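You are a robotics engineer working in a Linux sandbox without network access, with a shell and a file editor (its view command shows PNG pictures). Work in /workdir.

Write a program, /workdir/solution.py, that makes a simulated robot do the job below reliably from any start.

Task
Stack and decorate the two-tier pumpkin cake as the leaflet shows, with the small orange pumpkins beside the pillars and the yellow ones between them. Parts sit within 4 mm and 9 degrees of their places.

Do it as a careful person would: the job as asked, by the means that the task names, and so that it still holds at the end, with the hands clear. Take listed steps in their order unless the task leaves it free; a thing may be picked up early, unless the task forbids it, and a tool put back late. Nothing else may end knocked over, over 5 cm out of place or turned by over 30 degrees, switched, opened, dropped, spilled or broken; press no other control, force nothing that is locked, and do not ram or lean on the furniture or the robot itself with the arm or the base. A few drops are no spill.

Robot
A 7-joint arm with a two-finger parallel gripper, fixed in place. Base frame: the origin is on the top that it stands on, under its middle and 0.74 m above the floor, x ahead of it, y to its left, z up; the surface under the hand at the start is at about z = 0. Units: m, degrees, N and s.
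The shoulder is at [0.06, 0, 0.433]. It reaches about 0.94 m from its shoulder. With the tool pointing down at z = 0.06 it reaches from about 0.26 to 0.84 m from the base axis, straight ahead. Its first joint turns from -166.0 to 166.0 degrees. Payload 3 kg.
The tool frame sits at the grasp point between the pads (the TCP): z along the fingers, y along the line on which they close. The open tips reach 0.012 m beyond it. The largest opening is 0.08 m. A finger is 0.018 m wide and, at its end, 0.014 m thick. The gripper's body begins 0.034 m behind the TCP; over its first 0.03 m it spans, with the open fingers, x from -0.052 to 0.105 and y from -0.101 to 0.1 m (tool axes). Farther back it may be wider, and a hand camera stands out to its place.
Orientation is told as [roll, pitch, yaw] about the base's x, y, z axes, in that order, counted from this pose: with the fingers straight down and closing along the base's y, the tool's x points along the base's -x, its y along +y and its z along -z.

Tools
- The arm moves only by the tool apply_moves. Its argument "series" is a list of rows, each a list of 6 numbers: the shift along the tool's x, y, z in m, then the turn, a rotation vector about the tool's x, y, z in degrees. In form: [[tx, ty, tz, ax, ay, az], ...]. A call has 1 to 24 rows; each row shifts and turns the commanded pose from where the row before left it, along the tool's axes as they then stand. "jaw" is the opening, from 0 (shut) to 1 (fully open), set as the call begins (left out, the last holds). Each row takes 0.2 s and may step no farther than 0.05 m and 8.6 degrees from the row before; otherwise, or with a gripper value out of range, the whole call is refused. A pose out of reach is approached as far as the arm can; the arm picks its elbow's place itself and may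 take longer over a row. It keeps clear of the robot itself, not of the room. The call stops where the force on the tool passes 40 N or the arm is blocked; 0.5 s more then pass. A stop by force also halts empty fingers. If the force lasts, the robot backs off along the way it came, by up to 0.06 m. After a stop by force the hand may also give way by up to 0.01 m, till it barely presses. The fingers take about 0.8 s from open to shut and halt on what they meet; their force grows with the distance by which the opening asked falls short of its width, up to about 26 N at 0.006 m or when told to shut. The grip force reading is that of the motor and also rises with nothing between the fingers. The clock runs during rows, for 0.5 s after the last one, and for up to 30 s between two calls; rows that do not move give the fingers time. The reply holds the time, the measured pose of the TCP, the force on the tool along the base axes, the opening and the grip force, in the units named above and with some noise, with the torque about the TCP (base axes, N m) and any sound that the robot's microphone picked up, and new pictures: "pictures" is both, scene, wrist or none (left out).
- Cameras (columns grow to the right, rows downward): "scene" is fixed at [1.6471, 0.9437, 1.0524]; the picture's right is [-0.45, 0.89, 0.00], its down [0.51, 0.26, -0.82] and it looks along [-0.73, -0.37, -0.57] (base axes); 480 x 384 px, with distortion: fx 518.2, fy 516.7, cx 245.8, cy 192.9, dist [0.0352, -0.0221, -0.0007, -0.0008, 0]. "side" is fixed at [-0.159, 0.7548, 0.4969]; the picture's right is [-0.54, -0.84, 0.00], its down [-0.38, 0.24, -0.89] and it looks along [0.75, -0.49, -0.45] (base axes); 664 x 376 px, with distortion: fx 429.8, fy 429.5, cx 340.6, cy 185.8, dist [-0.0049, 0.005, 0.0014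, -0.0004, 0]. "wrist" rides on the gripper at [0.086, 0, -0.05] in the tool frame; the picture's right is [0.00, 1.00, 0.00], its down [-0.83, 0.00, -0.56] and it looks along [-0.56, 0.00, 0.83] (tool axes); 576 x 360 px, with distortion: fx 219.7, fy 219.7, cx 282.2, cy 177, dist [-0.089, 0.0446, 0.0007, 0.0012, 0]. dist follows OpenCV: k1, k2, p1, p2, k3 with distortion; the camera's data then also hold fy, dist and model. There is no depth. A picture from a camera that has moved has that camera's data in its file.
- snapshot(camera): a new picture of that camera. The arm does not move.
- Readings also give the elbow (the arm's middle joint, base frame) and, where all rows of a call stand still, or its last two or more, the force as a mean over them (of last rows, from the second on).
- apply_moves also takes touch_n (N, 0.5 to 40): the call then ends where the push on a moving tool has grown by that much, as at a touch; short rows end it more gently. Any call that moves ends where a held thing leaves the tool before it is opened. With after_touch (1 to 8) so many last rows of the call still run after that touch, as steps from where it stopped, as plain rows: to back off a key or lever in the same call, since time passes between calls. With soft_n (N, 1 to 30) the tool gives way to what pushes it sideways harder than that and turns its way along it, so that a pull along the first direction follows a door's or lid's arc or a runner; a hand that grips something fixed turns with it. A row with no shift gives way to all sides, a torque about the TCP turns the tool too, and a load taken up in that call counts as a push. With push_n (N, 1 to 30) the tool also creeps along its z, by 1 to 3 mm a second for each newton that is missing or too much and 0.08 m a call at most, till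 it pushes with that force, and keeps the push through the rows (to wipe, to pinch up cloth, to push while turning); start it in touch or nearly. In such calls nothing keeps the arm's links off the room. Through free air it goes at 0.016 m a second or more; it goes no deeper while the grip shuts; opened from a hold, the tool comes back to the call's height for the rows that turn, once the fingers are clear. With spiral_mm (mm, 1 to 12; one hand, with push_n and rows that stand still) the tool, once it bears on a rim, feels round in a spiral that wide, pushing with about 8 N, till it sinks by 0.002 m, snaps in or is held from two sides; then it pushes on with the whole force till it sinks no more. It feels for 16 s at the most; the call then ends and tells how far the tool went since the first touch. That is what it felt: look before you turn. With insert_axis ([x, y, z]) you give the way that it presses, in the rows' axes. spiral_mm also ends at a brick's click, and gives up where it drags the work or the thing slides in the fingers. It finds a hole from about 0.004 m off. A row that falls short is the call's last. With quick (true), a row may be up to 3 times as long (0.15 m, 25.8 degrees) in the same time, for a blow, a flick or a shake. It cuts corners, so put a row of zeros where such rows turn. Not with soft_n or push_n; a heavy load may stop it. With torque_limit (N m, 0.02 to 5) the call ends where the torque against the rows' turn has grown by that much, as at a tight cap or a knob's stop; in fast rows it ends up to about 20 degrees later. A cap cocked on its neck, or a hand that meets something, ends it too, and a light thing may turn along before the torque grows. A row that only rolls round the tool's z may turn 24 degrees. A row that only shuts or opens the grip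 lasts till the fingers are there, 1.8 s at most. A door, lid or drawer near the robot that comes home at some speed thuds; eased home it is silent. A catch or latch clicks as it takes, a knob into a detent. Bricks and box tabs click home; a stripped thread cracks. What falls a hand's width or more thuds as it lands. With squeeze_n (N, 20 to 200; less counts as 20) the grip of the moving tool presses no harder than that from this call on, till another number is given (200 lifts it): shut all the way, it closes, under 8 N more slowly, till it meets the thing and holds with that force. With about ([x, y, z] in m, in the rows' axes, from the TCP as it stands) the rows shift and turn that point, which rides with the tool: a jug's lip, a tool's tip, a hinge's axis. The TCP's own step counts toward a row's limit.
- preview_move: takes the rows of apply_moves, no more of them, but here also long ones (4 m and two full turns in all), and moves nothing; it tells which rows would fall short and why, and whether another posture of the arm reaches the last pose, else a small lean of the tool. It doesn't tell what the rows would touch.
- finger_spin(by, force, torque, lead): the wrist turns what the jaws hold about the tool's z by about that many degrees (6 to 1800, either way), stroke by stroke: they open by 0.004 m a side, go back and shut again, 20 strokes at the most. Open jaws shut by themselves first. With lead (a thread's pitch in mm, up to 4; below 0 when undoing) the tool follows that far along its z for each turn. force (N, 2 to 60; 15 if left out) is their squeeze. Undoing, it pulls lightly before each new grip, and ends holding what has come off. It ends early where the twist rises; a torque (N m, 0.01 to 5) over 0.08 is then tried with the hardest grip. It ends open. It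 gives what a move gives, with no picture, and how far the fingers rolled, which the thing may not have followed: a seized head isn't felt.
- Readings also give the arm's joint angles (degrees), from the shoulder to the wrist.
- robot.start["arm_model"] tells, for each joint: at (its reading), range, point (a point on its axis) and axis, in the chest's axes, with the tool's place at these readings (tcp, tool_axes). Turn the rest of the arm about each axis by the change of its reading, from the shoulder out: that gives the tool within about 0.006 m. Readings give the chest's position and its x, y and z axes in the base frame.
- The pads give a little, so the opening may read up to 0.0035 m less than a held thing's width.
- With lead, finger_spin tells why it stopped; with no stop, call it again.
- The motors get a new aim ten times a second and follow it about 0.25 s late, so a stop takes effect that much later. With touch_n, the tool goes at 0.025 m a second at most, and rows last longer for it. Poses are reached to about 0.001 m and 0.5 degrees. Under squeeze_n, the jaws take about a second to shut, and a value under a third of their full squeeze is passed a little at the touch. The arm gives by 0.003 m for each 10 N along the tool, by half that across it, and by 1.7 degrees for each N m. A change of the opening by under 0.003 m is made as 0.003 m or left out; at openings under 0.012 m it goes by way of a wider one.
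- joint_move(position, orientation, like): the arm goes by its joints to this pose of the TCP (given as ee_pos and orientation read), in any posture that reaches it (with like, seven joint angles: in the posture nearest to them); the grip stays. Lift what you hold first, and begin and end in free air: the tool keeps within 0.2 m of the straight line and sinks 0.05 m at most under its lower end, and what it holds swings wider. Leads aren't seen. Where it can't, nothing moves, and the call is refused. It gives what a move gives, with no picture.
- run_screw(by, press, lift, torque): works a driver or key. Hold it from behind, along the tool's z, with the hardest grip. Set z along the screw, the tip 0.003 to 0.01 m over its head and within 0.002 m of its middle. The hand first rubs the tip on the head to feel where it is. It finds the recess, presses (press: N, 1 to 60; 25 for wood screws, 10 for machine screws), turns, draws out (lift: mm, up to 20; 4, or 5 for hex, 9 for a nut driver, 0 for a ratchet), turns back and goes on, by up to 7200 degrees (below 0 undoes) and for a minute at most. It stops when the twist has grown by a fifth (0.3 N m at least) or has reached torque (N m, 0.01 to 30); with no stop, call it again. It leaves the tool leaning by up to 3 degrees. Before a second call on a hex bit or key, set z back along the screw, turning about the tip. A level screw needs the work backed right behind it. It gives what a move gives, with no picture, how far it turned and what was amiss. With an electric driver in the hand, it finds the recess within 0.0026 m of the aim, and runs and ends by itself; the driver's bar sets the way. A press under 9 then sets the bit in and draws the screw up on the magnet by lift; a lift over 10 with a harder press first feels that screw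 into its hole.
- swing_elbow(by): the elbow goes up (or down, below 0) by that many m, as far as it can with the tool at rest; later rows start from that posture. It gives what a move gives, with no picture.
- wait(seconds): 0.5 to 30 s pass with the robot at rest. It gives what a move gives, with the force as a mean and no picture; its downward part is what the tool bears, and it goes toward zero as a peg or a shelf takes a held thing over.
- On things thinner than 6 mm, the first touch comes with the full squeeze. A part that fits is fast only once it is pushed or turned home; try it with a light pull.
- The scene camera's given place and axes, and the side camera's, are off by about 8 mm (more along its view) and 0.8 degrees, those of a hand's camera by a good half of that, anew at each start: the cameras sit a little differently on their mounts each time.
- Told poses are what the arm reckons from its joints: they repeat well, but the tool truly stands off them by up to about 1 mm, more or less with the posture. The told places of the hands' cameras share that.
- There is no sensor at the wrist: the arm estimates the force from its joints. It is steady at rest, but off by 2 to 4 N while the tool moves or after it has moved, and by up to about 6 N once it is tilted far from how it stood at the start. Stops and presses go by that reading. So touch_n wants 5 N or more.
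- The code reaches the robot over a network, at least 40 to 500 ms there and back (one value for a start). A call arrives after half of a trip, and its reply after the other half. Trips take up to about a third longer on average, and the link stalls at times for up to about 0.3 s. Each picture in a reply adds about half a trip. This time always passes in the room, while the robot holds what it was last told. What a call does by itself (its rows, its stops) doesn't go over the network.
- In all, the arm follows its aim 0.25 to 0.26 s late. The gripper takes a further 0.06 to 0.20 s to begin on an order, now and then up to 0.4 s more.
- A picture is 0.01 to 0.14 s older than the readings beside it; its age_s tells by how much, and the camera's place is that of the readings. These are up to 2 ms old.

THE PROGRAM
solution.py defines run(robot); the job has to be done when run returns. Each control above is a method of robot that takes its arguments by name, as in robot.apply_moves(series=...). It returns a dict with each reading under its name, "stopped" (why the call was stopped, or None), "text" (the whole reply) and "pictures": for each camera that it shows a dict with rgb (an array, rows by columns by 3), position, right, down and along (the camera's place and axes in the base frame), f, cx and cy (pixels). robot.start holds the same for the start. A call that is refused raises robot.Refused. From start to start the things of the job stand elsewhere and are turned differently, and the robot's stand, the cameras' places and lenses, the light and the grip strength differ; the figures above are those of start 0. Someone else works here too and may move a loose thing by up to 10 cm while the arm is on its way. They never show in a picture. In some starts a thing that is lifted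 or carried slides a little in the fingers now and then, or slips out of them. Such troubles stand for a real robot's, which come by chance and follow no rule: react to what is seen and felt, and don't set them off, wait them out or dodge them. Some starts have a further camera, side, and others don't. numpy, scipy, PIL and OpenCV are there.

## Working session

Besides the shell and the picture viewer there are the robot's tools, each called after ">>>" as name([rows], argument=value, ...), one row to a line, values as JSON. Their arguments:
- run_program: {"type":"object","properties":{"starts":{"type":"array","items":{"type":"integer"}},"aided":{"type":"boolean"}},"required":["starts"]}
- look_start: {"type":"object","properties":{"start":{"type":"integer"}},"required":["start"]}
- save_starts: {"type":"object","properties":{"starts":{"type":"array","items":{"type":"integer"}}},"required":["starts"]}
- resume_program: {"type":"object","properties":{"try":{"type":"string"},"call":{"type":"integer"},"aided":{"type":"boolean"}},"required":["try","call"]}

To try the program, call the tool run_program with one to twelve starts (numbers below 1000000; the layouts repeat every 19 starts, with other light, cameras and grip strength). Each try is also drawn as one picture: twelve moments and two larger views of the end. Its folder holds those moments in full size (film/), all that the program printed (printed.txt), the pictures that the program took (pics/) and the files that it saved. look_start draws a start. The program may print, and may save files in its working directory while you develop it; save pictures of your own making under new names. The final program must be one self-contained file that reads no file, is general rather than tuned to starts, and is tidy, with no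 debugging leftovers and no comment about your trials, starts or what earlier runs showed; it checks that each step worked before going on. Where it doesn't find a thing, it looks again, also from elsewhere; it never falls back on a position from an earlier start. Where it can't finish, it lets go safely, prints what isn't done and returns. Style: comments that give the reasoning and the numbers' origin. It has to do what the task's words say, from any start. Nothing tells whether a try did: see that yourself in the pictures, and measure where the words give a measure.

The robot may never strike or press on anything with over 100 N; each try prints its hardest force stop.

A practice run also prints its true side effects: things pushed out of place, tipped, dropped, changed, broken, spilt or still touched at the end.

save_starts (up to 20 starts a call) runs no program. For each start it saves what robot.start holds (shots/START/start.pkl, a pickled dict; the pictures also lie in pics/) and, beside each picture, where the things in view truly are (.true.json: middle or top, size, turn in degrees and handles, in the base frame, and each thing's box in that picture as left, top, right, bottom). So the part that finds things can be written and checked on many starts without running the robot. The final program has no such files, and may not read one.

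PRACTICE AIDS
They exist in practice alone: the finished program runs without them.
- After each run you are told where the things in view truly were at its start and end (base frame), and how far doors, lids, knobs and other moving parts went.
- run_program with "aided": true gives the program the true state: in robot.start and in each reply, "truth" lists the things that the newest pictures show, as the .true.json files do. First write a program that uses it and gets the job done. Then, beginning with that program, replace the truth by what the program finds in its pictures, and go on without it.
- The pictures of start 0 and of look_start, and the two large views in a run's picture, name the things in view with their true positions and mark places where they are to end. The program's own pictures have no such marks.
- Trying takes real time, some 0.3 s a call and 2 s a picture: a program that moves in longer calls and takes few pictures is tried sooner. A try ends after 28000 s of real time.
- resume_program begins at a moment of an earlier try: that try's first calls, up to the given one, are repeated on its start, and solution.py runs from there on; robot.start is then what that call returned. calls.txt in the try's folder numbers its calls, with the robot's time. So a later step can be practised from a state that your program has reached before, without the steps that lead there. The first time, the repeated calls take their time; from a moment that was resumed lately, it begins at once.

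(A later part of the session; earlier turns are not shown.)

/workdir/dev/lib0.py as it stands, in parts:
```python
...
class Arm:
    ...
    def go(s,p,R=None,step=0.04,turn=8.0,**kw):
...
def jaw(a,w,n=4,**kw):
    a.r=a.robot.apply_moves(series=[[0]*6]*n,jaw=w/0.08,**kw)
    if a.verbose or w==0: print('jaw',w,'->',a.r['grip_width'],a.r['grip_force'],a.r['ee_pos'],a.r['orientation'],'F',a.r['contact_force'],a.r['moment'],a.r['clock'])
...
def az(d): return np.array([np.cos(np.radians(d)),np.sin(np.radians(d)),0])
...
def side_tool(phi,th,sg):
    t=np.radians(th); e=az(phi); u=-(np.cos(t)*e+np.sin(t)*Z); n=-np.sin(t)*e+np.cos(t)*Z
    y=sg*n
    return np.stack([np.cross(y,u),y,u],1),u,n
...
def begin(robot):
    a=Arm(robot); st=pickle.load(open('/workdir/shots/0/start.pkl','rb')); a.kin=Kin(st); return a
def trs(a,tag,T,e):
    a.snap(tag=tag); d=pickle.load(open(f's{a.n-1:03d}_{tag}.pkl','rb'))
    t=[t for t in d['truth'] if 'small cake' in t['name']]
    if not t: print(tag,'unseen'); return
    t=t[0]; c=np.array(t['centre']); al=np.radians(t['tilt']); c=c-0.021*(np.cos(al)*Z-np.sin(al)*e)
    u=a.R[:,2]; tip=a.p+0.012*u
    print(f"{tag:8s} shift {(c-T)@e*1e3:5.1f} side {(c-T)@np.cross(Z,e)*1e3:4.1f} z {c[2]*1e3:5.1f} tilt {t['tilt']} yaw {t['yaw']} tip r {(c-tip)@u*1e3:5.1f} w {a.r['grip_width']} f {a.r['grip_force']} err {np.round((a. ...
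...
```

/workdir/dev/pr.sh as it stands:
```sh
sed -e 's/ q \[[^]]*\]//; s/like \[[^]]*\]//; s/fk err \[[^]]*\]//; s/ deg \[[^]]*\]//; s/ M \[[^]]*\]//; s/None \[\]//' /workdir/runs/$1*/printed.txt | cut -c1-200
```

View /workdir/start0/pics/000_scene.png

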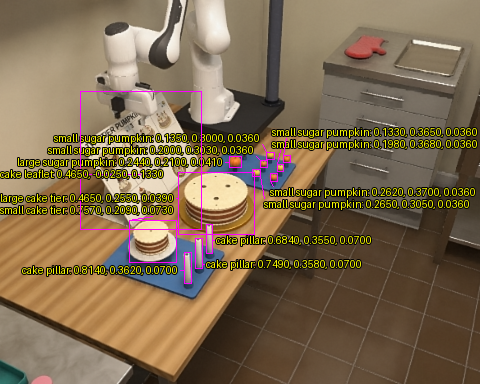

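View /workdir/start0/pics/000_side.png

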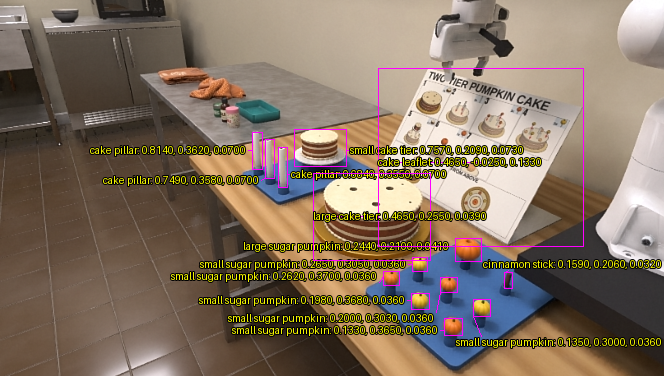

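View /workdir/runs/042_start0/film.png

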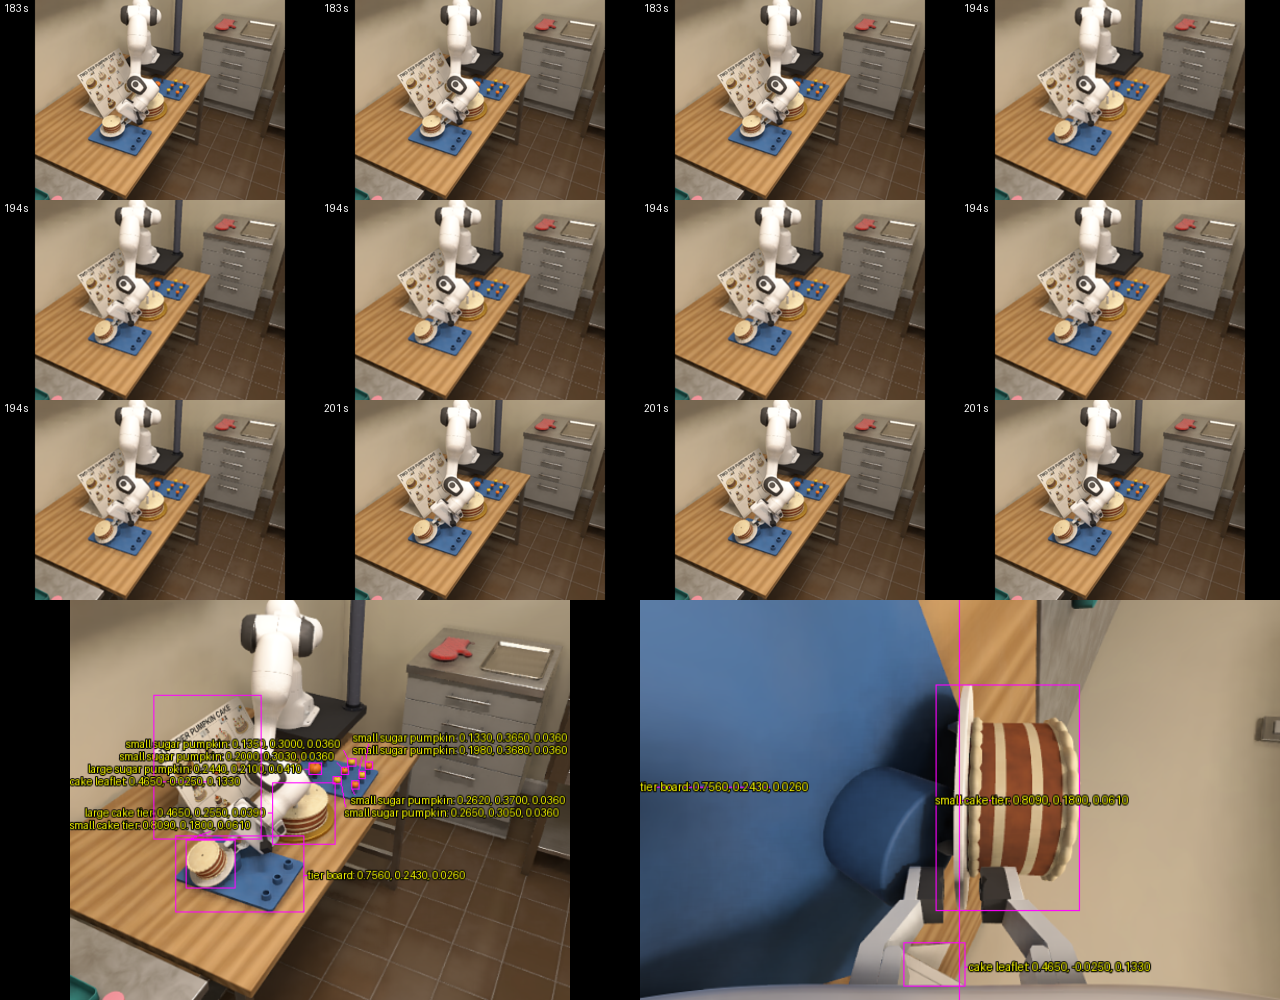

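```bash
cd /workdir; tail -n 22 runs/042_start0/calls.txt | cut -c1-220; sh dev/pr.sh 042; sh dev/pr.sh 018 | head -40; sed -n '/^def run/,$p' runs/018_start0/solution.py
```

```text
153 176.7 s apply_moves
154 176.9 s snapshot
155 178.9 s apply_moves
156 179.1 s snapshot
157 181.1 s apply_moves
158 181.3 s snapshot
159 183.1 s apply_moves
160 183.3 s snapshot
161 185.1 s apply_moves
162 187.0 s apply_moves
163 187.2 s snapshot
164 189.5 s apply_moves
165 189.7 s snapshot
166 191.7 s apply_moves
167 191.9 s snapshot
168 193.9 s apply_moves
169 194.1 s snapshot
170 195.3 s apply_moves
171 195.4 s snapshot
172 197.4 s apply_moves
173 201.1 s wait
174 201.3 s snapshot
g        shift -14.6 side  0.6 z  55.2 tilt 8 yaw -177.0 tip r  51.2 w 0.0086 f 16.1 err [ 0.3 -0.1  1.2] []
up       shift -14.6 side  0.5 z  56.6 tilt 14 yaw -177.0 tip r  53.4 w 0.0076 f 14.8 err [ 0.9 -0.2  0.2] []
x32      shift -32.9 side  1.0 z  52.0 tilt 18 yaw -177.0 tip r  54.4 w 0.0068 f 13.8 err [-0.1 -0.   0.2] []
x11      shift -50.3 side  1.5 z  42.0 tilt 25 yaw -176.0 tip r  55.7 w 0.0061 f 9.6 err [ 0.5 -0.  -0.4] []
open     shift -50.0 side  0.2 z  42.3 tilt 27 yaw -175.0 tip r  55.1 w 0.0158 f 0.0 err [ 0.5 -0.2 -0.5] []
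back     shift -50.0 side  0.2 z  42.3 tilt 27 yaw -175.0 tip r  62.7 w 0.0162 f 0.0 err [ 0.   0.2 -0.8] []
   th 41.0
jm [0.6869 0.2479 0.2125] err [ 0.  -0.5  0.2]   F [-0.2, -4.2, -0.4] t 174.3 None
go [0.6869 0.2479 0.0625] err mm [ 1.4  1.  14.6] F [0.8, -2.9, -0.4] w 0.0126 0.1 t 176.7 stopped in row 8: the force on the tool passed its limit at 40 N (the readings are from after the stop); the 
   TRUTH pre [([0.757, 0.209, 0.073], -177.0, 0, [0.04, 0.106])] w 0.0126 0.1 F [0.8, -2.9, -0.4] [0.26, 0.11, 0.12]
   th 41.0
   TRUTH s0 [([0.759, 0.207, 0.073], -178.0, 0, [0.04, 0.106])] w 0.0126 0.0 F [2.4, 0.0, 1.6] [0.02, 0.52, -0.09]
   th 41.0
   TRUTH s11 [([0.766, 0.203, 0.073], -177.0, 0, [0.04, 0.106])] w 0.0126 0.2 F [-3.0, -1.1, 0.7] [0.02, 0.24, 0.03]
   th 39.0
   TRUTH a3.5 [([0.767, 0.203, 0.074], -178.0, 3, [0.036, 0.113])] w 0.0126 0.1 F [-2.9, 0.6, -0.6] [0.08, 0.02, 0.01]
   th 37.0
   TRUTH a7 [([0.771, 0.201, 0.075], -177.0, 8, [0.029, 0.121])] w 0.0126 0.0 F [-1.6, -1.2, -0.8] [0.21, -0.17, 0.12]
jaw 0 -> 0.0079 25.8 [0.7119, 0.2346, 0.0715] [53.9, 0.3, -118.5] F [1.0, -1.4, 2.1] [-0.02, -0.4, 0.01] 187.0
   TRUTH shut [([0.772, 0.2, 0.076], -178.0, 8, [0.03, 0.122])] w 0.0079 25.8 F [1.0, -1.4, 2.1] [-0.02, -0.4, 0.01]
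   th 33.5
go [0.7074 0.2365 0.0746] err mm [ 2.4 -2.5  1.4] F [4.7, -4.5, -0.1] w 0.0061 26.5 t 188.8 
   TRUTH a12 [([0.771, 0.2, 0.078], -177.0, 10, [0.028, 0.127])] w 0.0061 26.5 F [4.7, -4.5, -0.1] [-0.05, -0.27, -0.09]
   th 29.0
go [0.7085 0.2359 0.0814] err mm [ 1.6 -1.6  0.7] F [2.3, -5.7, 0.0] w 0.004 25.6 t 190.8 
   TRUTH a17 [([0.771, 0.2, 0.079], -177.0, 14, [0.023, 0.134])] w 0.004 25.6 F [2.3, -5.7, 0.0] [0.0, -0.37, -0.08]
   th 24
   TRUTH a24 [([0.773, 0.199, 0.079], -176.0, 22, [0.014, 0.145])] w 0.0018 26.1 F [2.4, -5.1, -2.1] [0.07, -0.14, -0.02]
   TRUTH lift [([0.773, 0.199, 0.135], -177.0, 10, [0.086, 0.183])] w 0.0022 25.9 F [0.7, -5.4, -6.8] [0.06, -0.1, 0.22]
   TRUTH level [([0.772, 0.2, 0.207], -178.0, 0, [0.174, 0.24])] w 0.0022 25.9 F [1.2, -5.6, -6.9] [-0.05, -0.16, 0.19]
   TRUTH later [([0.772, 0.2, 0.207], -178.0, 0, [0.174, 0.24])] w 0.0022 25.9 F [1.2, -5.7, -6.8] [-0.05, -0.15, 0.19]
def run(robot):
    a=Arm(robot); st=pickle.load(open('/workdir/shots/0/start.pkl','rb')); a.kin=Kin(st)
    T=np.array([0.757,0.209,0]); phi=151; sg=1; e=az(phi); floor=0.0135
    def pose(al,s,w,o,th=None):
        al=np.radians(al); L=0.098-s
        rim=T+(-0.03+L*np.cos(al))*e+(0.052+L*np.sin(al))*Z
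        th=th or thmin(rim[2],w,o,floor); print('   th',th)
        R,u,n=side_tool(phi,th,sg)
        return rim+w/2*n-(0.012-o)*u,R
    jaw(a,0.013); a.go(a.p+0.1*Z)
    p,R=pose(0,-0.01,0.013,0.0035)
    jm(a,p+0.15*Z,R,like=np.array([31,50,0,88,-86,56,-129.]))
    a.go(p,R,step=0.02); trw(a,'pre')
    a.go(*pose(0,0.0,0.013,0.0035),step=0.003); trw(a,'s0')
    a.go(*pose(0,0.011,0.013,0.0035),step=0.002); trw(a,'s11')
    a.go(*pose(3.5,0.012,0.013,0.0065),step=0.001,turn=1); trw(a,'a3.5')
    a.go(*pose(7,0.0125,0.013,0.0095),step=0.001,turn=1); trw(a,'a7')
    jaw(a,0); trw(a,'shut')
    for al,w,th in ((12,0.008,None),(17,0.006,None),(24,0.004,24)):
        a.go(*pose(al,0.008,w,0.011,th),step=0.002,turn=1); trw(a,f'a{al}')
    p,R=a.cmd
    a.go(p+0.04*Z,side_tool(phi,10,sg)[0],step=0.005,turn=2); trw(a,'lift')
    a.go(p+0.1*Z,side_tool(phi,0,sg)[0],step=0.006,turn=2); a.r=robot.wait(seconds=1); trw(a,'level')
    a.r=robot.wait(seconds=20); trw(a,'later')
```

```bash
cd /workdir; cat dev/lib0.py > solution.py; cat >> solution.py <<'EOF'
def run(robot):
    a=begin(robot)
    T=np.array([0.757,0.209,0]); phi=151; sg=1; e=az(phi); C=T
    def pose(x,z,th,w,o):
        R,u,n=side_tool(phi,th,sg)
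        return T+x*e+z*Z+w/2*n-(0.012-o)*u,R
    w=0.0095
    a.go(*pose(0.011,0.0725,33,w,0.004),step=0.002,turn=1)
    jaw(a,w,3); trs(a,'w',C,e)
    a.go(*pose(0.0108,0.0745,33,w,0.012),step=0.003,turn=1); trs(a,'o12',C,e)
    a.go(*pose(0.0105,0.0752,33,w,0.0175),step=0.002,turn=1); trs(a,'o18',C,e)
    o=0.0175
    a.go(*pose(0.007,0.084,25,w,o),step=0.002,turn=1.5); trs(a,'z84',C,e)
    a.go(*pose(0.002,0.094,18,w,o),step=0.002,turn=1.5); trs(a,'z94',C,e)
    a.go(*pose(0.002,0.104,10,w,o),step=0.002,turn=1.5); trs(a,'z104',C,e)
    a.go(*pose(0.002,0.124,5,w,o),step=0.004,turn=1.5); trs(a,'z124',C,e)
    a.go(*pose(0.002,0.184,0,w,o),step=0.008,turn=1.5); trs(a,'z184',C,e)
    a.r=robot.wait(seconds=5); trs(a,'5s',C,e)
    a.r=robot.wait(seconds=10); trs(a,'15s',C,e)
EOF
```

```text
(no output)
```

>>> resume_program(try="042_start0", call=174, aided=true)

```text
start 0: the program ran to its end; ended at 236 s after 21 calls; force stops 0; side effects: none; picture: runs/043_start0/film.png
truly, at the start (base frame, m): cake pillar middle [0.684, 0.355, 0.07], turned -177.0 degrees; cake pillar middle [0.749, 0.358, 0.07], turned -177.0 degrees; cake pillar middle [0.814, 0.362, 0.07], turned -177.0 degrees; small sugar pumpkin middle [0.262, 0.37, 0.036], turned -178.0 degrees; small sugar pumpkin middle [0.198, 0.368, 0.036], turned -178.0 degrees; small sugar pumpkin middle [0.2, 0.303, 0.036], turned -178.0 degrees; small sugar pumpkin middle [0.265, 0.305, 0.036], turned -178.0 degrees; small sugar pumpkin middle [0.133, 0.365, 0.036], turned -178.0 degrees; small sugar pumpkin middle [0.135, 0.3, 0.036], turned -178.0 degrees; small cake tier middle [0.757, 0.209, 0.073], turned -177.0 degrees; large sugar pumpkin middle [0.244, 0.21, 0.041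], turned -178.0 degrees; cinnamon stick middle [0.159, 0.206, 0.032], turned -178.0 degrees; cake leaflet middle [0.465, -0.025, 0.133], turned 180.0 degrees; large cake tier middle [0.465, 0.255, 0.039], turned -180.0 degrees
truly, at the end (base frame, m): cake pillar middle [0.504, 0.278, 0.07], turned -177.0 degrees; cake pillar middle [0.466, 0.21, 0.07], turned -175.0 degrees; cake pillar middle [0.427, 0.278, 0.07], turned -173.0 degrees; small sugar pumpkin middle [0.262, 0.37, 0.036], turned -178.0 degrees; small sugar pumpkin middle [0.198, 0.368, 0.036], turned -178.0 degrees; small sugar pumpkin middle [0.2, 0.303, 0.036], turned -178.0 degrees; small sugar pumpkin middle [0.265, 0.305, 0.036], turned -178.0 degrees; small sugar pumpkin middle [0.133, 0.365, 0.036], turned -178.0 degrees; small sugar pumpkin middle [0.135, 0.3, 0.036], turned -178.0 degrees; small cake tier middle [0.846, 0.172, 0.047], turned -168.0 degrees; large sugar pumpkin middle [0.244, 0.21, 0.041], turned -178.0 degrees; cinnamon stick middle [0.159, 0.206, 0.032], turned -178.0 degrees; tier board middle [0.756, 0.243, 0.026], turned -177.0 degrees; large cake tier middle [0.465, 0.255, 0.039], turned -180.0 degrees; cake leaflet middle [0.465, -0.025, 0.133], turned 180.0 degrees
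w        shift -50.0 side  0.2 z  42.3 tilt 27 yaw -175.0 tip r  63.7 w 0.0101 f 0.1 err [-0.2 -0.6  0.4] []
o12      shift -51.4 side  0.5 z  42.3 tilt 27 yaw -175.0 tip r  56.9 w 0.0101 f 0.1 err [ 0.1 -1.  -0.7] []
o18      shift -52.2 side  0.1 z  42.3 tilt 27 yaw -176.0 tip r  53.2 w 0.0104 f 0.1 err [-0.2 -0.   0. ] []
z84      shift -57.7 side -0.2 z  47.0 tilt 31 yaw -175.0 tip r  56.3 w 0.0104 f 0.1 err [ 0.3 -0.  -0.5] []
z94      shift -63.0 side  0.4 z  52.2 tilt 37 yaw -173.0 tip r  57.6 w 0.0104 f 0.6 err [-0.6 -0.3 -0.2] []
z104     shift -87.2 side -10.8 z  27.8 tilt 24 yaw -168.0 tip r  83.2 w 0.0101 f 0.0 err [ 0.1 -0.2  0.5] []
z124     shift -87.2 side -10.8 z  27.8 tilt 24 yaw -168.0 tip r  79.1 w 0.0101 f 0.1 err [ 0.2 -0.4  0.8] []
z184     shift -87.2 side -10.8 z  27.8 tilt 24 yaw -168.0 tip r  71.0 w 0.0101 f 0.1 err [ 0.2 -0.5  0.7] []
5s       shift -87.2 side -10.8 z  27.8 tilt 24 yaw -168.0 tip r  71.0 w 0.0101 f 0.1 err [ 0.2 -0.4  0.8] []
15s      shift -87.2 side -10.8 z  27.8 tilt 24 yaw -168.0 tip r  71.0 w 0.0101 f 0.1 err [ 0.2 -0.4  0.8] []
```

```bash
cd /workdir; grep -l squeeze_n runs/*/solution.py; for r in 019 020 021; do echo == $r; sed -n '/^def run/,$p' runs/${r}_start0/solution.py | cut -c1-170; sh dev/pr.sh $r | cut -c1-150 | head -14; done
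```

```text
== 019
def run(robot):
    a=begin(robot); t=Tier(a); pose=t.pose
    jaw(a,0.013); a.go(a.p+0.1*Z)
    p,R=pose(0,-0.01,0.013,0.0035)
    jm(a,p+0.15*Z,R,like=np.array([31,50,0,88,-86,56,-129.]))
    a.go(p+0.015*Z,R,step=0.02);a.go(p,R,step=0.003); trw(a,'pre')
    a.go(*pose(0,0.0,0.013,0.0035),step=0.003)
    a.go(*pose(0,0.011,0.013,0.0035),step=0.002); trw(a,'s11')
    a.go(*pose(3.5,0.012,0.013,0.005),step=0.001,turn=1)
    a.go(*pose(7,0.0125,0.013,0.007),step=0.001,turn=1); trw(a,'a7')
    jaw(a,0,1); trw(a,'shut')
    for t in (1,2,4,10):
        a.r=robot.wait(seconds=t); trw(a,f'w{t}')
jm [0.687  0.2478 0.2125] err [ 0.5 -0.3  0.5]   F [-0.5, -4.1, -0.5] t 174.3 None
go [0.687  0.2478 0.0625] err mm [1.6 0.3 2.4] F [4.8, -3.1, 2.0] w 0.0126 0.0 t 178.1 
   TRUTH pre [([0.757, 0.209, 0.073], -177.0, 0, [0.04, 0.106])] w 0.0126 0.0 F [4.8, -3.1, 2.0] [0.15, 0.49, 0.02]
   TRUTH s11 [([0.766, 0.204, 0.073], -176.0, 0, [0.04, 0.106])] w 0.0126 0.5 F [-3.2, -2.4, 0.2] [0.14, -0.06, 0.13]
   TRUTH a7 [([0.77, 0.202, 0.075], -176.0, 7, [0.031, 0.12])] w 0.0126 0.0 F [-0.2, -2.0, -1.9] [0.18, 0.03, 0.09]
jaw 0 -> 0.0072 26.4 [0.7097, 0.2352, 0.073] [53.9, 0.1, -119.0] F [0.7, -2.6, 1.6] [0.03, -0.3, 0.0] 186.9
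   TRUTH shut [([0.772, 0.2, 0.077], -176.0, 9, [0.03, 0.124])] w 0.0072 26.4 F [0.7, -2.6, 1.6] [0.03, -0.3, 0.0]
   TRUTH w1 [([0.772, 0.2, 0.077], -176.0, 9, [0.03, 0.124])] w 0.0072 26.0 F [0.2, -2.4, 2.2] [0.01, -0.34, 0.0]
   TRUTH w2 [([0.772, 0.2, 0.077], -176.0, 9, [0.03, 0.124])] w 0.0072 25.9 F [0.3, -2.4, 2.0] [0.0, -0.35, -0.02]
   TRUTH w4 [([0.772, 0.2, 0.077], -176.0, 8, [0.03, 0.123])] w 0.0072 26.3 F [1.3, -2.7, 1.8] [0.02, -0.34, 0.02]
   TRUTH w10 [([0.772, 0.2, 0.076], -176.0, 8, [0.03, 0.123])] w 0.0068 26.3 F [0.9, -2.8, 2.2] [0.04, -0.3, 0.01]
== 020
def run(robot):
    a=begin(robot); t=Tier(a); pose=t.pose
    trw(a,'held')
    jaw(a,0.012); trw(a,'open')
    a.r=robot.wait(seconds=5); trw(a,'open')
   TRUTH held [([0.772, 0.2, 0.076], -176.0, 8, [0.03, 0.123])] w 0.0068 25.8 F [0.9, -2.8, 2.2] [0.04, -0.3, 0.01]
   TRUTH open [([0.772, 0.201, 0.076], -176.0, 9, [0.028, 0.123])] w 0.0119 0.1 F [0.5, -2.7, -1.1] [0.15, -0.03, 0.06]
   TRUTH open [([0.772, 0.201, 0.076], -176.0, 9, [0.028, 0.123])] w 0.0119 0.1 F [0.5, -2.7, -1.1] [0.15, -0.04, 0.06]
== 021
def run(robot):
    a=begin(robot); t=Tier(a); pose=t.pose
    trw(a,'held')
    jaw(a,0.012); trw(a,'open')
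    a.r=robot.wait(seconds=5); trw(a,'open')
   TRUTH held [([0.771, 0.2, 0.078], -177.0, 10, [0.028, 0.127])] w 0.0061 26.1 F [4.7, -4.5, -0.1] [-0.05, -0.27, -0.09]
   TRUTH open [([0.772, 0.198, 0.076], -178.0, 9, [0.029, 0.123])] w 0.0122 0.0 F [2.5, -3.6, -1.4] [0.19, -0.01, -0.03]
   TRUTH open [([0.772, 0.198, 0.076], -178.0, 9, [0.029, 0.123])] w 0.0122 0.1 F [2.7, -3.5, -1.5] [0.19, -0.03, -0.06]
```

```bash
cd /workdir; tail -n 23 runs/043_start0/calls.txt | head -12; cat dev/lib0.py > solution.py; cat >> solution.py <<'EOF'
def run(robot):
    a=begin(robot)
    T=np.array([0.757,0.209,0]); phi=151; sg=1; e=az(phi); C=T
    def pose(al,th,w,o,xp=-0.1128):
        R,u,n=side_tool(phi,th,sg); al=np.radians(al)
        return T+(xp+0.136*np.cos(al))*e+(0.012+0.136*np.sin(al))*Z+w/2*n-(0.012-o)*u,R
    o=0.0175
    a.go(*pose(27.5,39,0.009,o),step=0.002,turn=1.5); trs(a,'39',C,e)
    jaw(a,0,2,squeeze_n=20); trs(a,'shut',C,e)
    a.go(*pose(29,33,0.005,o),step=0.002,turn=1.5); trs(a,'29',C,e)
    a.go(*pose(31,27,0.004,o),step=0.002,turn=1.5); trs(a,'31',C,e)
    p,R=a.cmd
    a.go(p+0.03*Z,side_tool(phi,15,sg)[0],step=0.005,turn=2); trs(a,'lift',C,e)
    a.go(p+0.1*Z,side_tool(phi,0,sg)[0],step=0.008,turn=2); trs(a,'level',C,e)
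    a.r=robot.wait(seconds=10); trs(a,'10s',C,e)
EOF
```

```text
173 201.1 s wait
174 201.3 s snapshot
175 202.3 s apply_moves
176 203.8 s apply_moves
177 203.9 s snapshot
178 205.3 s apply_moves
179 205.5 s snapshot
180 206.9 s apply_moves
181 207.1 s snapshot
182 209.1 s apply_moves
183 209.3 s snapshot
184 211.3 s apply_moves
```

>>> resume_program(try="043_start0", call=181, aided=true)

```text
start 0: the program ran to its end; ended at 231 s after 14 calls; force stops 0; side effects: cake upper broken; cake upper is still touched; picture: runs/044_start0/film.png
truly, at the start (base frame, m): cake pillar middle [0.684, 0.355, 0.07], turned -177.0 degrees; cake pillar middle [0.749, 0.358, 0.07], turned -177.0 degrees; cake pillar middle [0.814, 0.362, 0.07], turned -177.0 degrees; small sugar pumpkin middle [0.262, 0.37, 0.036], turned -178.0 degrees; small sugar pumpkin middle [0.198, 0.368, 0.036], turned -178.0 degrees; small sugar pumpkin middle [0.2, 0.303, 0.036], turned -178.0 degrees; small sugar pumpkin middle [0.265, 0.305, 0.036], turned -178.0 degrees; small sugar pumpkin middle [0.133, 0.365, 0.036], turned -178.0 degrees; small sugar pumpkin middle [0.135, 0.3, 0.036], turned -178.0 degrees; small cake tier middle [0.757, 0.209, 0.073], turned -177.0 degrees; large sugar pumpkin middle [0.244, 0.21, 0.041], turned -178.0 degrees; cinnamon stick middle [0.159, 0.206, 0.032], turned -178.0 degrees; cake leaflet middle [0.465, -0.025, 0.133], turned 180.0 degrees; large cake tier middle [0.465, 0.255, 0.039], turned -180.0 degrees
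truly, at the end (base frame, m): cake pillar middle [0.504, 0.278, 0.07], turned -177.0 degrees; cake pillar middle [0.466, 0.21, 0.07], turned -175.0 degrees; cake pillar middle [0.427, 0.278, 0.07], turned -173.0 degrees; small sugar pumpkin middle [0.262, 0.37, 0.036], turned -178.0 degrees; small sugar pumpkin middle [0.198, 0.368, 0.036], turned -178.0 degrees; small sugar pumpkin middle [0.2, 0.303, 0.036], turned -178.0 degrees; small sugar pumpkin middle [0.265, 0.305, 0.036], turned -178.0 degrees; small sugar pumpkin middle [0.133, 0.365, 0.036], turned -178.0 degrees; small sugar pumpkin middle [0.135, 0.3, 0.036], turned -178.0 degrees; small cake tier middle [0.815, 0.177, 0.197], turned -179.0 degrees; large sugar pumpkin middle [0.244, 0.21, 0.041], turned -178.0 degrees; cinnamon stick middle [0.159, 0.206, 0.032], turned -178.0 degrees; tier board middle [0.756, 0.243, 0.026], turned -177.0 degrees; large cake tier middle [0.465, 0.255, 0.039], turned -180.0 degrees; cake leaflet middle [0.465, -0.025, 0.133], turned 180.0 degrees
39       shift -54.5 side -0.0 z  42.3 tilt 27 yaw -176.0 tip r  51.7 w 0.0101 f 0.1 err [0.1 0.4 0.4] []
jaw 0 -> 0.0054 21.0 [0.7569, 0.2097, 0.0755] [51.8, -0.2, -119.0] F [0.3, -3.8, 2.6] [-0.07, -0.15, 0.13] 210.5
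shut     shift -55.0 side  0.8 z  42.3 tilt 27 yaw -176.0 tip r  52.1 w 0.0054 f 21.0 err [0.5 0.3 0.7] []
29       shift -54.9 side  0.4 z  42.8 tilt 30 yaw -176.0 tip r  52.8 w 0.0029 f 14.3 err [0.5 0.6 0.2] []
31       shift -56.0 side  1.2 z  46.5 tilt 28 yaw -176.0 tip r  51.9 w 0.0022 f 25.9 err [-0.2 -0.1 -0.4] []
lift     shift -62.7 side  1.1 z  90.7 tilt 15 yaw -179.0 tip r  51.5 w 0.0022 f 25.8 err [ 0.3 -0.  -0.6] []
level    shift -66.2 side -0.1 z 176.0 tilt 0 yaw -179.0 tip r  52.4 w 0.0022 f 25.7 err [ 0.1  0.6 -0.7] []
10s      shift -66.2 side -0.1 z 176.0 tilt 0 yaw -179.0 tip r  52.4 w 0.0022 f 25.8 err [ 0.1  0.6 -0.9] []
```

```bash
cd /workdir; for r in 033 039 041; do echo == $r; sed -n '/^def run/,$p' runs/${r}_start0/solution.py | cut -c1-170 | tail -n +5; sh dev/pr.sh $r | cut -c1-190 | head -16; done
```

```text
== 033
        al=np.radians(al); L=0.098-s
        rim=T+(-0.03+L*np.cos(al))*e+(0.052+L*np.sin(al))*Z
        th=th or thmin(rim[2],w,o,floor); print('   th',th)
        R,u,n=side_tool(phi,th,sg)
        return rim+w/2*n-(0.012-o)*u,R
    trs(a,'a7',C,e)
    jaw(a,g,1); trs(a,'g',C,e)
    for al,w,th in ((12,0.008,None),(17,0.006,None),(21,0.005,None),(24,0.004,24),(27,0.004,21),(31,0.005,18)):
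        a.go(*pose(al,0.008,w,0.011,th),step=0.002,turn=1,jaw=g/0.08); trs(a,f'a{al}',C,e)
    p,R=a.cmd
    a.go(p+0.02*Z,side_tool(phi,5,sg)[0],step=0.005,turn=2,jaw=g/0.08); trs(a,'lift',C,e)
    a.go(p+0.1*Z,side_tool(phi,0,sg)[0],step=0.006,turn=2,jaw=g/0.08); jaw(a,g,5); trs(a,'level',C,e)
    jaw(a,g,24); trs(a,'level',C,e)
a7       shift -13.2 side  0.2 z  54.2 tilt 8 yaw -177.0 tip r  49.9 w 0.0126 f 0.0 err [0. 0. 0.] []
g        shift -14.6 side  0.6 z  54.2 tilt 8 yaw -178.0 tip r  51.4 w 0.009 f 15.4 err [0.2 0.  0.5] []
   th 33.5
a12      shift -11.6 side  0.7 z  56.3 tilt 10 yaw -177.0 tip r  54.1 w 0.0068 f 18.3 err [ 1.4 -0.8  0.1] []
   th 29.0
a17      shift -10.3 side  0.2 z  57.8 tilt 16 yaw -176.0 tip r  56.4 w 0.005 f 10.4 err [ 0.7 -0.2 -0.1] []
   th 25.25
a21      shift -11.2 side  0.1 z  59.3 tilt 20 yaw -175.0 tip r  58.1 w 0.004 f 4.1 err [ 0.3 -0.  -0.6] []
   th 24
go [0.7112 0.2344 0.0908] err mm [ 0.4 -0.6 -0.6] F [1.4, -4.4, -3.0] w 0.0025 25.8 t 195.5 stopped in row 3: the held thing left the tool; the commanded pose is now the measured one []
a24      shift -11.5 side  0.5 z  58.7 tilt 23 yaw -175.0 tip r  58.6 w 0.0025 f 25.8 err [0. 0. 0.] []
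   th 21
a27      shift -13.3 side -0.5 z  63.7 tilt 23 yaw -175.0 tip r  58.2 w 0.0022 f 25.7 err [ 0.1 -0.3 -0.8] []
   th 18
a31      shift -17.0 side  0.3 z  73.3 tilt 20 yaw -175.0 tip r  58.2 w 0.0022 f 26.2 err [-0.4  0.5 -0.3] []
lift     shift -22.0 side -1.0 z 107.2 tilt 7 yaw -177.0 tip r  58.5 w 0.0022 f 26.2 err [-0.   0.5 -0.1] []
== 039
        al=np.radians(al); L=0.098-s
        rim=T+(-0.03+L*np.cos(al))*e+(0.052+L*np.sin(al))*Z
        th=th or thmin(rim[2],w,o,floor); print('   th',th)
        R,u,n=side_tool(phi,th,sg)
        return rim+w/2*n-(0.012-o)*u,R
    jaw(a,0.018,1)
    for o in (0.012,0.015,0.018):
        a.go(*pose(7,0.0125,0.018,o),step=0.001,turn=1); trs(a,f'o{o}',C,e); print(a.r['contact_force'])
    a.go(*pose(7,0.0125,0.013,o),step=0.001,turn=1,jaw=g/0.08); jaw(a,g,2); trs(a,'g',C,e)
    for al,w,th in ((12,0.01,None),(17,0.007,None),(21,0.005,None),(24,0.004,24),(27,0.004,21),(31,0.005,18)):
        a.go(*pose(al,0.009,w,0.016,th),step=0.002,turn=1); trs(a,f'a{al}',C,e)
    p,R=a.cmd
    a.go(p+0.02*Z,side_tool(phi,10,sg)[0],step=0.005,turn=2); trs(a,'lift',C,e)
    a.go(p+0.1*Z,side_tool(phi,0,sg)[0],step=0.006,turn=2); a.r=robot.wait(seconds=1); trs(a,'level',C,e)
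    a.r=robot.wait(seconds=20); trs(a,'level',C,e)
   th 36.75
o0.012   shift -16.6 side  0.0 z  54.4 tilt 11 yaw -177.0 tip r  50.9 w 0.0187 f 0.9 err [-0.4  0.6  0.4] []
[-1.2, -2.0, 1.1]
   th 38.0
o0.015   shift -19.8 side  0.3 z  53.5 tilt 12 yaw -177.0 tip r  49.9 w 0.0191 f 2.0 err [ 0.5 -0.2  1. ] []
[0.1, -2.7, 3.8]
   th 39.25
go [0.7181 0.2306 0.0656] err mm [0.1 0.6 2. ] F [-1.8, -2.6, 5.8] w 0.0191 1.8 t 191.2 
o0.018   shift -22.1 side  0.2 z  52.5 tilt 12 yaw -177.0 tip r  49.7 w 0.0191 f 1.8 err [0.1 0.6 2. ] []
[-1.8, -2.6, 5.8]
   th 40.5
go [0.7167 0.2313 0.0635] err mm [ 2.7 -0.8  4.5] F [1.5, -3.9, 12.7] w 0.0086 16.1 t 192.8 
g        shift -22.8 side  1.2 z  53.1 tilt 5 yaw -177.0 tip r  48.9 w 0.0083 f 15.4 err [ 2.2 -0.7  4.3] []
   th 35.0
go [0.7125 0.2337 0.0723] err mm [ 1.3 -1.8  0.4] F [2.8, -4.8, -0.8] w 0.0061 23.7 t 196.0 
a12      shift -18.8 side  1.3 z  53.3 tilt 10 yaw -177.0 tip r  54.9 w 0.0061 f 23.7 err [ 1.3 -1.8  0.4] []
== 041
    def pose(al,w,o,th=None,drop=0,slip=0):
        al=np.radians(al); L=0.098+sh-slip
        rim=C+(-0.03-sh+L*np.cos(al))*e+(0.052+L*np.sin(al)-drop)*Z
        R,u,n=side_tool(phi,th,sg)
        return rim+w/2*n-(0.012-o)*u,R
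    o=0.022
    p,R=pose(0,0.08,o,28,drop=0.0); u=R[:,2]
    a.go(p-0.029*u+0.05*Z,R,step=0.02); a.go(p-0.029*u,R,step=0.008); a.go(p,R,step=0.004); trs(a,'in',C,e)
    a.go(*pose(13,0.062,o,14),step=0.007,turn=3.6,jaw=0.062/0.08); trs(a,'a13',C,e)
    jaw(a,g,1); trs(a,'g',C,e)
    p,R=a.cmd
    a.go(p+0.02*Z,R,step=0.005,turn=2); trs(a,'lift20',C,e)
    a.go(p+0.12*Z,side_tool(phi,0,sg)[0],step=0.006,turn=2); a.r=robot.wait(seconds=1); trs(a,'level',C,e)
    a.r=robot.wait(seconds=20); trs(a,'later',C,e)
in       shift  -0.8 side  0.6 z  52.0 tilt 0 yaw -176.0 tip r  38.9 w 0.0796 f 0.1 err [0.2 0.2 0.3] []
a13      shift  -3.2 side  1.5 z  62.5 tilt 13 yaw -175.0 tip r  48.1 w 0.0619 f 0.0 err [0.5 0.4 0.3] []
g        shift -15.7 side  1.9 z  78.5 tilt 22 yaw -174.0 tip r  56.3 w 0.0043 f 18.8 err [-0.   0.2 -1. ] []
go [0.7066 0.256  0.1264] err mm [ -0.   -0.  -19.2] F [1.8, -5.1, -4.6] w 0.0036 17.1 t 196.4 stopped in row 1: the held thing left the tool; the commanded pose is now the measured one []
lift20   shift -15.4 side  1.9 z  79.7 tilt 23 yaw -174.0 tip r  55.9 w 0.0036 f 17.1 err [0. 0. 0.] []
level    shift -20.3 side  2.5 z 212.4 tilt 11 yaw -176.0 tip r  56.0 w 0.0032 f 16.2 err [-0.  -0.2 -0.5] []
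later    shift -20.3 side  2.5 z 212.4 tilt 11 yaw -175.0 tip r  56.1 w 0.0032 f 16.0 err [-0.  -0.1 -0.5] []
```

```bash
cd /workdir; for r in 022 023 024 025 026 027 028 029 030 031 032 034 035 036 037 038 040; do echo == $r $(sed -n '/^def run/,$p' runs/${r}_start0/solution.py | grep -o 'jaw(a,[^)]*)' | tr '\n' ' '); sh dev/pr.sh $r | grep -v '^ *th\|^jm\|^go\|^jaw' | cut -c1-110 | tail -n 5; done
```

```text
== 022 jaw(a,0.012)
   TRUTH held [([0.771, 0.2, 0.079], -177.0, 14, [0.023, 0.134])] w 0.004 26.1 F [2.3, -5.7, 0.0] [0.0, -0.37,
   TRUTH open [([0.776, 0.198, 0.076], -177.0, 12, [0.025, 0.127])] w 0.0122 0.3 F [0.3, -4.4, -1.1] [0.33, -0
   TRUTH open [([0.776, 0.198, 0.076], -177.0, 12, [0.025, 0.127])] w 0.0122 0.2 F [0.6, -4.5, -1.2] [0.33, -0
== 023 jaw(a,0.08) jaw(a,w,1) jaw(a,0.049,2)
   TRUTH w0.052 [([0.765, 0.199, 0.077], -176.0, 16, [0.02, 0.135])] w 0.0511 1.9 F [1.5, -7.3, 2.4] [0.11, -0
   TRUTH w49 [([0.765, 0.199, 0.076], -176.0, 17, [0.018, 0.135])] w 0.049 2.1 F [1.7, -5.4, 0.3] [0.18, -0.09
   TRUTH lift [([0.8, 0.16, 0.061], -176.0, 27, [-0.01, 0.132])] w 0.0482 0.0 F [-0.2, -4.9, -1.6] [-0.05, 0.1
   TRUTH level [([0.8, 0.16, 0.061], -176.0, 27, [-0.01, 0.133])] w 0.0482 0.1 F [0.8, -7.1, -2.0] [-0.25, 0.0
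   TRUTH later [([0.8, 0.16, 0.061], -176.0, 27, [-0.01, 0.133])] w 0.0482 0.2 F [1.0, -7.0, -1.8] [-0.23, 0.0
== 024 jaw(a,0.08)
   TRUTH s0 [([0.786, 0.195, 0.074], -177.0, 2, [0.037, 0.11])] w 0.0799 0.6 F [-5.1, 3.1, 2.6] [0.09, 0.04, -
   TRUTH s5 [([0.79, 0.193, 0.074], -177.0, 4, [0.036, 0.113])] w 0.0799 1.2 F [-5.0, 1.5, -0.7] [-0.03, -0.02
   TRUTH s11 [([0.796, 0.19, 0.074], -177.0, 4, [0.035, 0.114])] w 0.0799 1.6 F [-6.0, 3.7, 4.9] [-0.04, 0.04,
   TRUTH lift [([0.798, 0.186, 0.075], -176.0, 8, [0.03, 0.121])] w 0.0796 0.0 F [0.1, -1.1, -0.8] [0.08, 0.21
   TRUTH lift2 [([0.798, 0.186, 0.075], -176.0, 8, [0.03, 0.121])] w 0.0796 0.1 F [0.7, 0.3, 0.6] [-0.11, 0.24
== 025 jaw(a,0.08) jaw(a,w,3)
   TRUTH w0.074 [([0.764, 0.204, 0.073], -179.0, 0, [0.04, 0.106])] w 0.0731 1.6 F [0.5, 1.0, 1.0] [-0.15, 0.3
   TRUTH w0.071 [([0.765, 0.204, 0.073], -178.0, 0, [0.04, 0.106])] w 0.0706 2.2 F [0.0, 1.1, 1.2] [-0.16, 0.2
   TRUTH push [([0.766, 0.204, 0.073], -178.0, 0, [0.04, 0.106])] w 0.0706 2.2 F [-3.8, 1.4, 2.0] [-0.15, 0.33
   TRUTH lift [([0.767, 0.203, 0.074], -178.0, 3, [0.036, 0.112])] w 0.0706 1.1 F [-1.8, 1.9, 0.1] [0.0, 0.34,
   TRUTH lift2 [([0.768, 0.202, 0.075], -178.0, 6, [0.033, 0.117])] w 0.0698 0.1 F [1.5, -0.1, 0.4] [-0.03, 0.
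== 026 jaw(a,0.08) jaw(a,w,2)
   TRUTH lift4 [([0.77, 0.194, 0.075], -175.0, 20, [0.011, 0.14])] w 0.0468 3.5 F [1.2, -5.3, -2.8] [0.34, 0.1
   TRUTH lift10 [([0.804, 0.16, 0.06], -172.0, 27, [-0.011, 0.13])] w 0.0457 0.1 F [1.9, -4.9, -1.6] [0.06, -0
   TRUTH lift30 [([0.804, 0.16, 0.06], -172.0, 27, [-0.011, 0.131])] w 0.0457 0.0 F [1.6, -5.8, -3.5] [-0.2, -
   TRUTH level [([0.804, 0.16, 0.06], -172.0, 27, [-0.011, 0.131])] w 0.0457 0.1 F [0.8, -5.8, -4.1] [-0.37, -
   TRUTH later [([0.804, 0.16, 0.06], -172.0, 27, [-0.011, 0.131])] w 0.0457 0.0 F [0.8, -5.8, -3.9] [-0.38, -
== 027 jaw(a,0.08) jaw(a,w,2)
lift4    shift -46.8 side -0.6 z  43.5 tilt 28 yaw -174.0 tip r  87.5 w 0.0479 f 0.0 err [-0.8  4.1  2. ] []
lift10   shift -46.8 side -0.6 z  43.5 tilt 28 yaw -174.0 tip r  86.9 w 0.0479 f 0.1 err [-0.7  4.6  1.7] []
lift30   shift -46.8 side -0.6 z  43.5 tilt 28 yaw -174.0 tip r  86.3 w 0.0479 f 0.0 err [-1.4  4.3  1.9] []
level    shift -46.8 side -0.6 z  43.5 tilt 28 yaw -174.0 tip r  75.6 w 0.0479 f 0.1 err [-2.1  4.8  1.9] []
later    shift -46.8 side -0.6 z  43.5 tilt 28 yaw -174.0 tip r  75.6 w 0.0479 f 0.0 err [-2.1  4.8  1.9] []
== 028 jaw(a,0.08) jaw(a,w,2) jaw(a,w,2)
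lift5    shift -11.3 side -0.2 z  62.4 tilt 21 yaw -174.0 tip r  31.7 w 0.0511 f 2.9 err [ 0.7  0.4 -0.6] []
lift12   shift -85.1 side 12.0 z  35.4 tilt 21 yaw 174.0 tip r 107.3 w 0.05 f 0.0 err [0. 0. 0.] ['the forearm
lift30   shift -88.9 side 10.9 z  35.3 tilt 20 yaw 172.0 tip r 108.1 w 0.05 f 0.0 err [-0.4 -0.3 -0.3] ['the f
level    shift -88.9 side 10.9 z  35.3 tilt 20 yaw 172.0 tip r 100.8 w 0.05 f 0.1 err [-0.2 -0.6  0.1] []
later    shift -88.9 side 10.9 z  35.3 tilt 20 yaw 172.0 tip r 100.8 w 0.05 f 0.1 err [-0.2 -0.6  0.1] []
== 029 jaw(a,w,1)
w0.04    shift -16.9 side -0.8 z  55.4 tilt 21 yaw -169.0 tip r  38.3 w 0.0407 f 3.2 err [ 0.4 -1.   0.1] []
[8.3, 7.6, 7.3, 7.3, 6.9]
w0.036   shift -15.9 side -0.0 z  54.5 tilt 22 yaw -169.0 tip r  38.0 w 0.0374 f 6.9 err [-0.1 -0.7 -0.6] []
[12.5, 12.2, 12.7, 12.6, 12.2]
w0.032   shift -16.2 side -0.8 z  53.7 tilt 23 yaw -169.0 tip r  38.3 w 0.0349 f 12.2 err [ 0.3 -0.9 -0.5] []
== 030 jaw(a,0.08) jaw(a,w if w>0.01 else 0,1)
p0.004   shift  -6.3 side -0.4 z  57.5 tilt 12 yaw -176.0 tip r  60.2 w 0.036 f 0.4 err [0.1 0.1 0.2] []
w0.004   shift -10.2 side -0.5 z  59.7 tilt 23 yaw -174.0 tip r  62.8 w 0.0025 f 25.8 err [ 0.2 -0.1  0.3] []
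lift30   shift   1.2 side  0.1 z  72.4 tilt 42 yaw -169.0 tip r  59.0 w 0.0025 f 26.3 err [-0.4 -0.3 -0.2] []
level    shift -55.6 side -9.0 z  36.3 tilt 27 yaw -172.0 tip r 126.7 w 0.0 f 20.3 err [ 0.   0.  -0.1] []
later    shift -55.6 side -9.0 z  36.3 tilt 27 yaw -172.0 tip r 126.7 w 0.0 f 19.9 err [ 0.   0.  -0.1] []
== 031 jaw(a,w,1)
p0.005   shift -15.7 side  2.8 z  59.5 tilt 12 yaw -176.0 tip r  55.9 w 0.0342 f 0.8 err [ 0.6 -0.1 -0.2] []
w0.005   shift -23.6 side  4.2 z  62.3 tilt 20 yaw -176.0 tip r  61.6 w 0.005 f 1.1 err [ 0.9 -0.6  0.1] []
lift30   shift -84.4 side 45.9 z  33.7 tilt 23 yaw 151.0 tip r 130.8 w 0.0043 f 0.1 err [ 0.3 -0.3  0.4] []
level    shift -88.2 side 45.0 z  32.5 tilt 22 yaw 145.0 tip r 121.9 w 0.0043 f 0.0 err [ 0.2 -0.8  0.1] []
later    shift -88.2 side 45.0 z  32.5 tilt 22 yaw 145.0 tip r 121.8 w 0.0043 f 0.1 err [ 0.3 -0.8  0.2] []
== 032 jaw(a,0.004,1)
a24      shift -11.2 side  0.5 z  57.8 tilt 24 yaw -175.0 tip r  58.6 w 0.0018 f 25.4 err [ 0.4 -0.3 -1. ] []
a27      shift -13.4 side  0.4 z  62.8 tilt 24 yaw -175.0 tip r  59.2 w 0.0022 f 26.2 err [-0.2  0.3 -0.8] []
a31      shift -17.5 side -0.2 z  72.4 tilt 21 yaw -175.0 tip r  58.2 w 0.0022 f 26.1 err [ 0.4  0.3 -0.6] []
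lift     shift -22.1 side -0.2 z 107.2 tilt 8 yaw -177.0 tip r  58.5 w 0.0022 f 26.2 err [-0.   0.3 -0.7] []
level    shift -23.1 side  0.3 z 193.0 tilt 3 yaw -177.0 tip r  58.5 w 0.0022 f 26.3 err [ 0.2  0.4 -0.4] []
== 034
  ask 0.03 -> 0.0302 0.0 269.6 None
  ask 0.012 -> 0.0155 16.4 271.6 None
     wait 0.0155 16.5 274.3 None
     wait 0.0155 16.5 279.9 None
  ask 0.04 -> 0.0403 0.1 281.2 None
== 035 jaw(a,g,3)
a27      shift -11.5 side  0.9 z  61.3 tilt 27 yaw -175.0 tip r  57.3 w 0.004 f 7.1 err [ 0.2 -0.3 -0.9] []
a31      shift -11.9 side  0.8 z  62.4 tilt 33 yaw -173.0 tip r  55.9 w 0.0047 f 10.8 err [-0.  -0.2 -0.8] []
lift     shift  -8.7 side  0.4 z  79.7 tilt 39 yaw -171.0 tip r  47.7 w 0.0065 f 16.3 err [-0.3  0.4 -0.7] []
level    shift  -6.5 side  0.9 z 156.9 tilt 44 yaw -168.0 tip r  42.3 w 0.0065 f 16.7 err [-0.6 -0.1 -1. ] []
level    shift  -4.9 side  0.5 z 156.2 tilt 45 yaw -168.0 tip r  40.7 w 0.0065 f 16.5 err [-0.6 -0.1 -1. ] []
== 036
== 037 jaw(a,g,2)
a25      shift -20.7 side  2.1 z  52.0 tilt 0 yaw -177.0 tip r  72.2 w 0.0025 f 0.0 err [ 0.3 -0.9  0.7] []
a30      shift -20.7 side  2.1 z  52.0 tilt 0 yaw -177.0 tip r  68.9 w 0.0025 f 0.1 err [ 0.3 -0.3  0.6] []
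lift30   shift -20.7 side  2.1 z  52.0 tilt 0 yaw -177.0 tip r  67.3 w 0.0025 f 0.0 err [1.  0.1 0.3] []
level    shift -20.7 side  2.1 z  52.0 tilt 0 yaw -177.0 tip r  54.3 w 0.0025 f 0.1 err [ 0.7 -0.9 -0.3] []
later    shift -20.7 side  2.1 z  52.0 tilt 0 yaw -177.0 tip r  54.3 w 0.0025 f 0.0 err [ 0.7 -0.9 -0.3] []
== 038
down     shift  -1.1 side  0.0 z  65.1 tilt 26 yaw -175.0 tip r  57.5 w 0.0022 f 25.7 err [ 3.6 -1.5  1.8] []
open     shift -16.3 side -0.4 z  52.2 tilt 8 yaw -176.0 tip r  77.5 w 0.0302 f 0.0 err [ 2.4 -0.   0.6] []
set      shift -16.3 side -0.4 z  52.2 tilt 8 yaw -176.0 tip r  63.5 w 0.0702 f 0.1 err [ 1.5 -0.4 -0. ] []
away     shift -16.3 side -0.4 z  52.2 tilt 8 yaw -176.0 tip r 131.1 w 0.0702 f 0.2 err [ 0.  -0.6 -0.2] []
== 040 jaw(a,g,1)
a13      shift  23.6 side 49.8 z  39.0 tilt 31 yaw 145.0 tip r  27.7 w 0.0619 f 0.1 err [0.5 0.4 0. ] []
g        shift  23.6 side 49.8 z  39.0 tilt 31 yaw 145.0 tip r  27.6 w 0.0036 f 0.1 err [ 0.4  0.4 -0.3] []
lift20   shift  23.6 side 49.8 z  39.0 tilt 31 yaw 145.0 tip r  32.7 w 0.0036 f 0.2 err [-0.1  0.2 -0.3] []
level    shift  23.6 side 49.8 z  39.0 tilt 31 yaw 145.0 tip r  13.4 w 0.0036 f 0.0 err [-0.2  0.4  0.1] []
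later    shift  23.6 side 49.8 z  39.0 tilt 31 yaw 145.0 tip r  13.5 w 0.0036 f 0.1 err [-0.3  0.4  0.1] []
```

```bash
cd /workdir; cat >> dev/lib0.py <<'EOF'
def path(a,poses,**kw):
    rows=[]
    for p,R,n in poses:
        p0,Ra=a.cmd; rv=Rot.from_matrix(Ra.T@R).as_rotvec()
        for i in range(n):
            Ri=Ra@Rot.from_rotvec(rv*i/n).as_matrix(); rows.append([float(x) for x in (*(Ri.T@(p-p0)/n),*np.degrees(rv/n))])
        a.cmd=(p,R)
    a.r=a.robot.apply_moves(series=rows,**kw)
    if a.r['stopped']: print('STOP',a.r['stopped']); a.cmd=(a.p,a.R)
EOF
cat dev/lib0.py > solution.py; cat >> solution.py <<'EOF'
def run(robot):
    a=begin(robot)
    T=np.array([0.757,0.209,0]); phi=151; sg=1; e=az(phi); C=T
    def pose(al,th,w,o,xp=-0.1128):
        R,u,n=side_tool(phi,th,sg); al=np.radians(al)
        return T+(xp+0.136*np.cos(al))*e+(0.012+0.136*np.sin(al))*Z+w/2*n-(0.012-o)*u,R
    o=0.0175; w=0.0101
    a.go(*pose(27.3,33,w,o,-0.1135),step=0.002,turn=1.5); trs(a,'in',C,e)
    path(a,[(*pose(31.5,25,w,o,-0.115),1),(*pose(36,18,w,o,-0.117),1),(*pose(39,11,w,o,-0.118),1)]); trs(a,'39',C,e)
    p,R=a.cmd
    a.go(p+0.03*Z,side_tool(phi,5,sg)[0],step=0.01,turn=3); trs(a,'lift',C,e)
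    a.go(p+0.1*Z,side_tool(phi,0,sg)[0],step=0.015,turn=2); trs(a,'level',C,e)
    a.r=robot.wait(seconds=10); trs(a,'10s',C,e)
EOF
```

```text
(no output)
```

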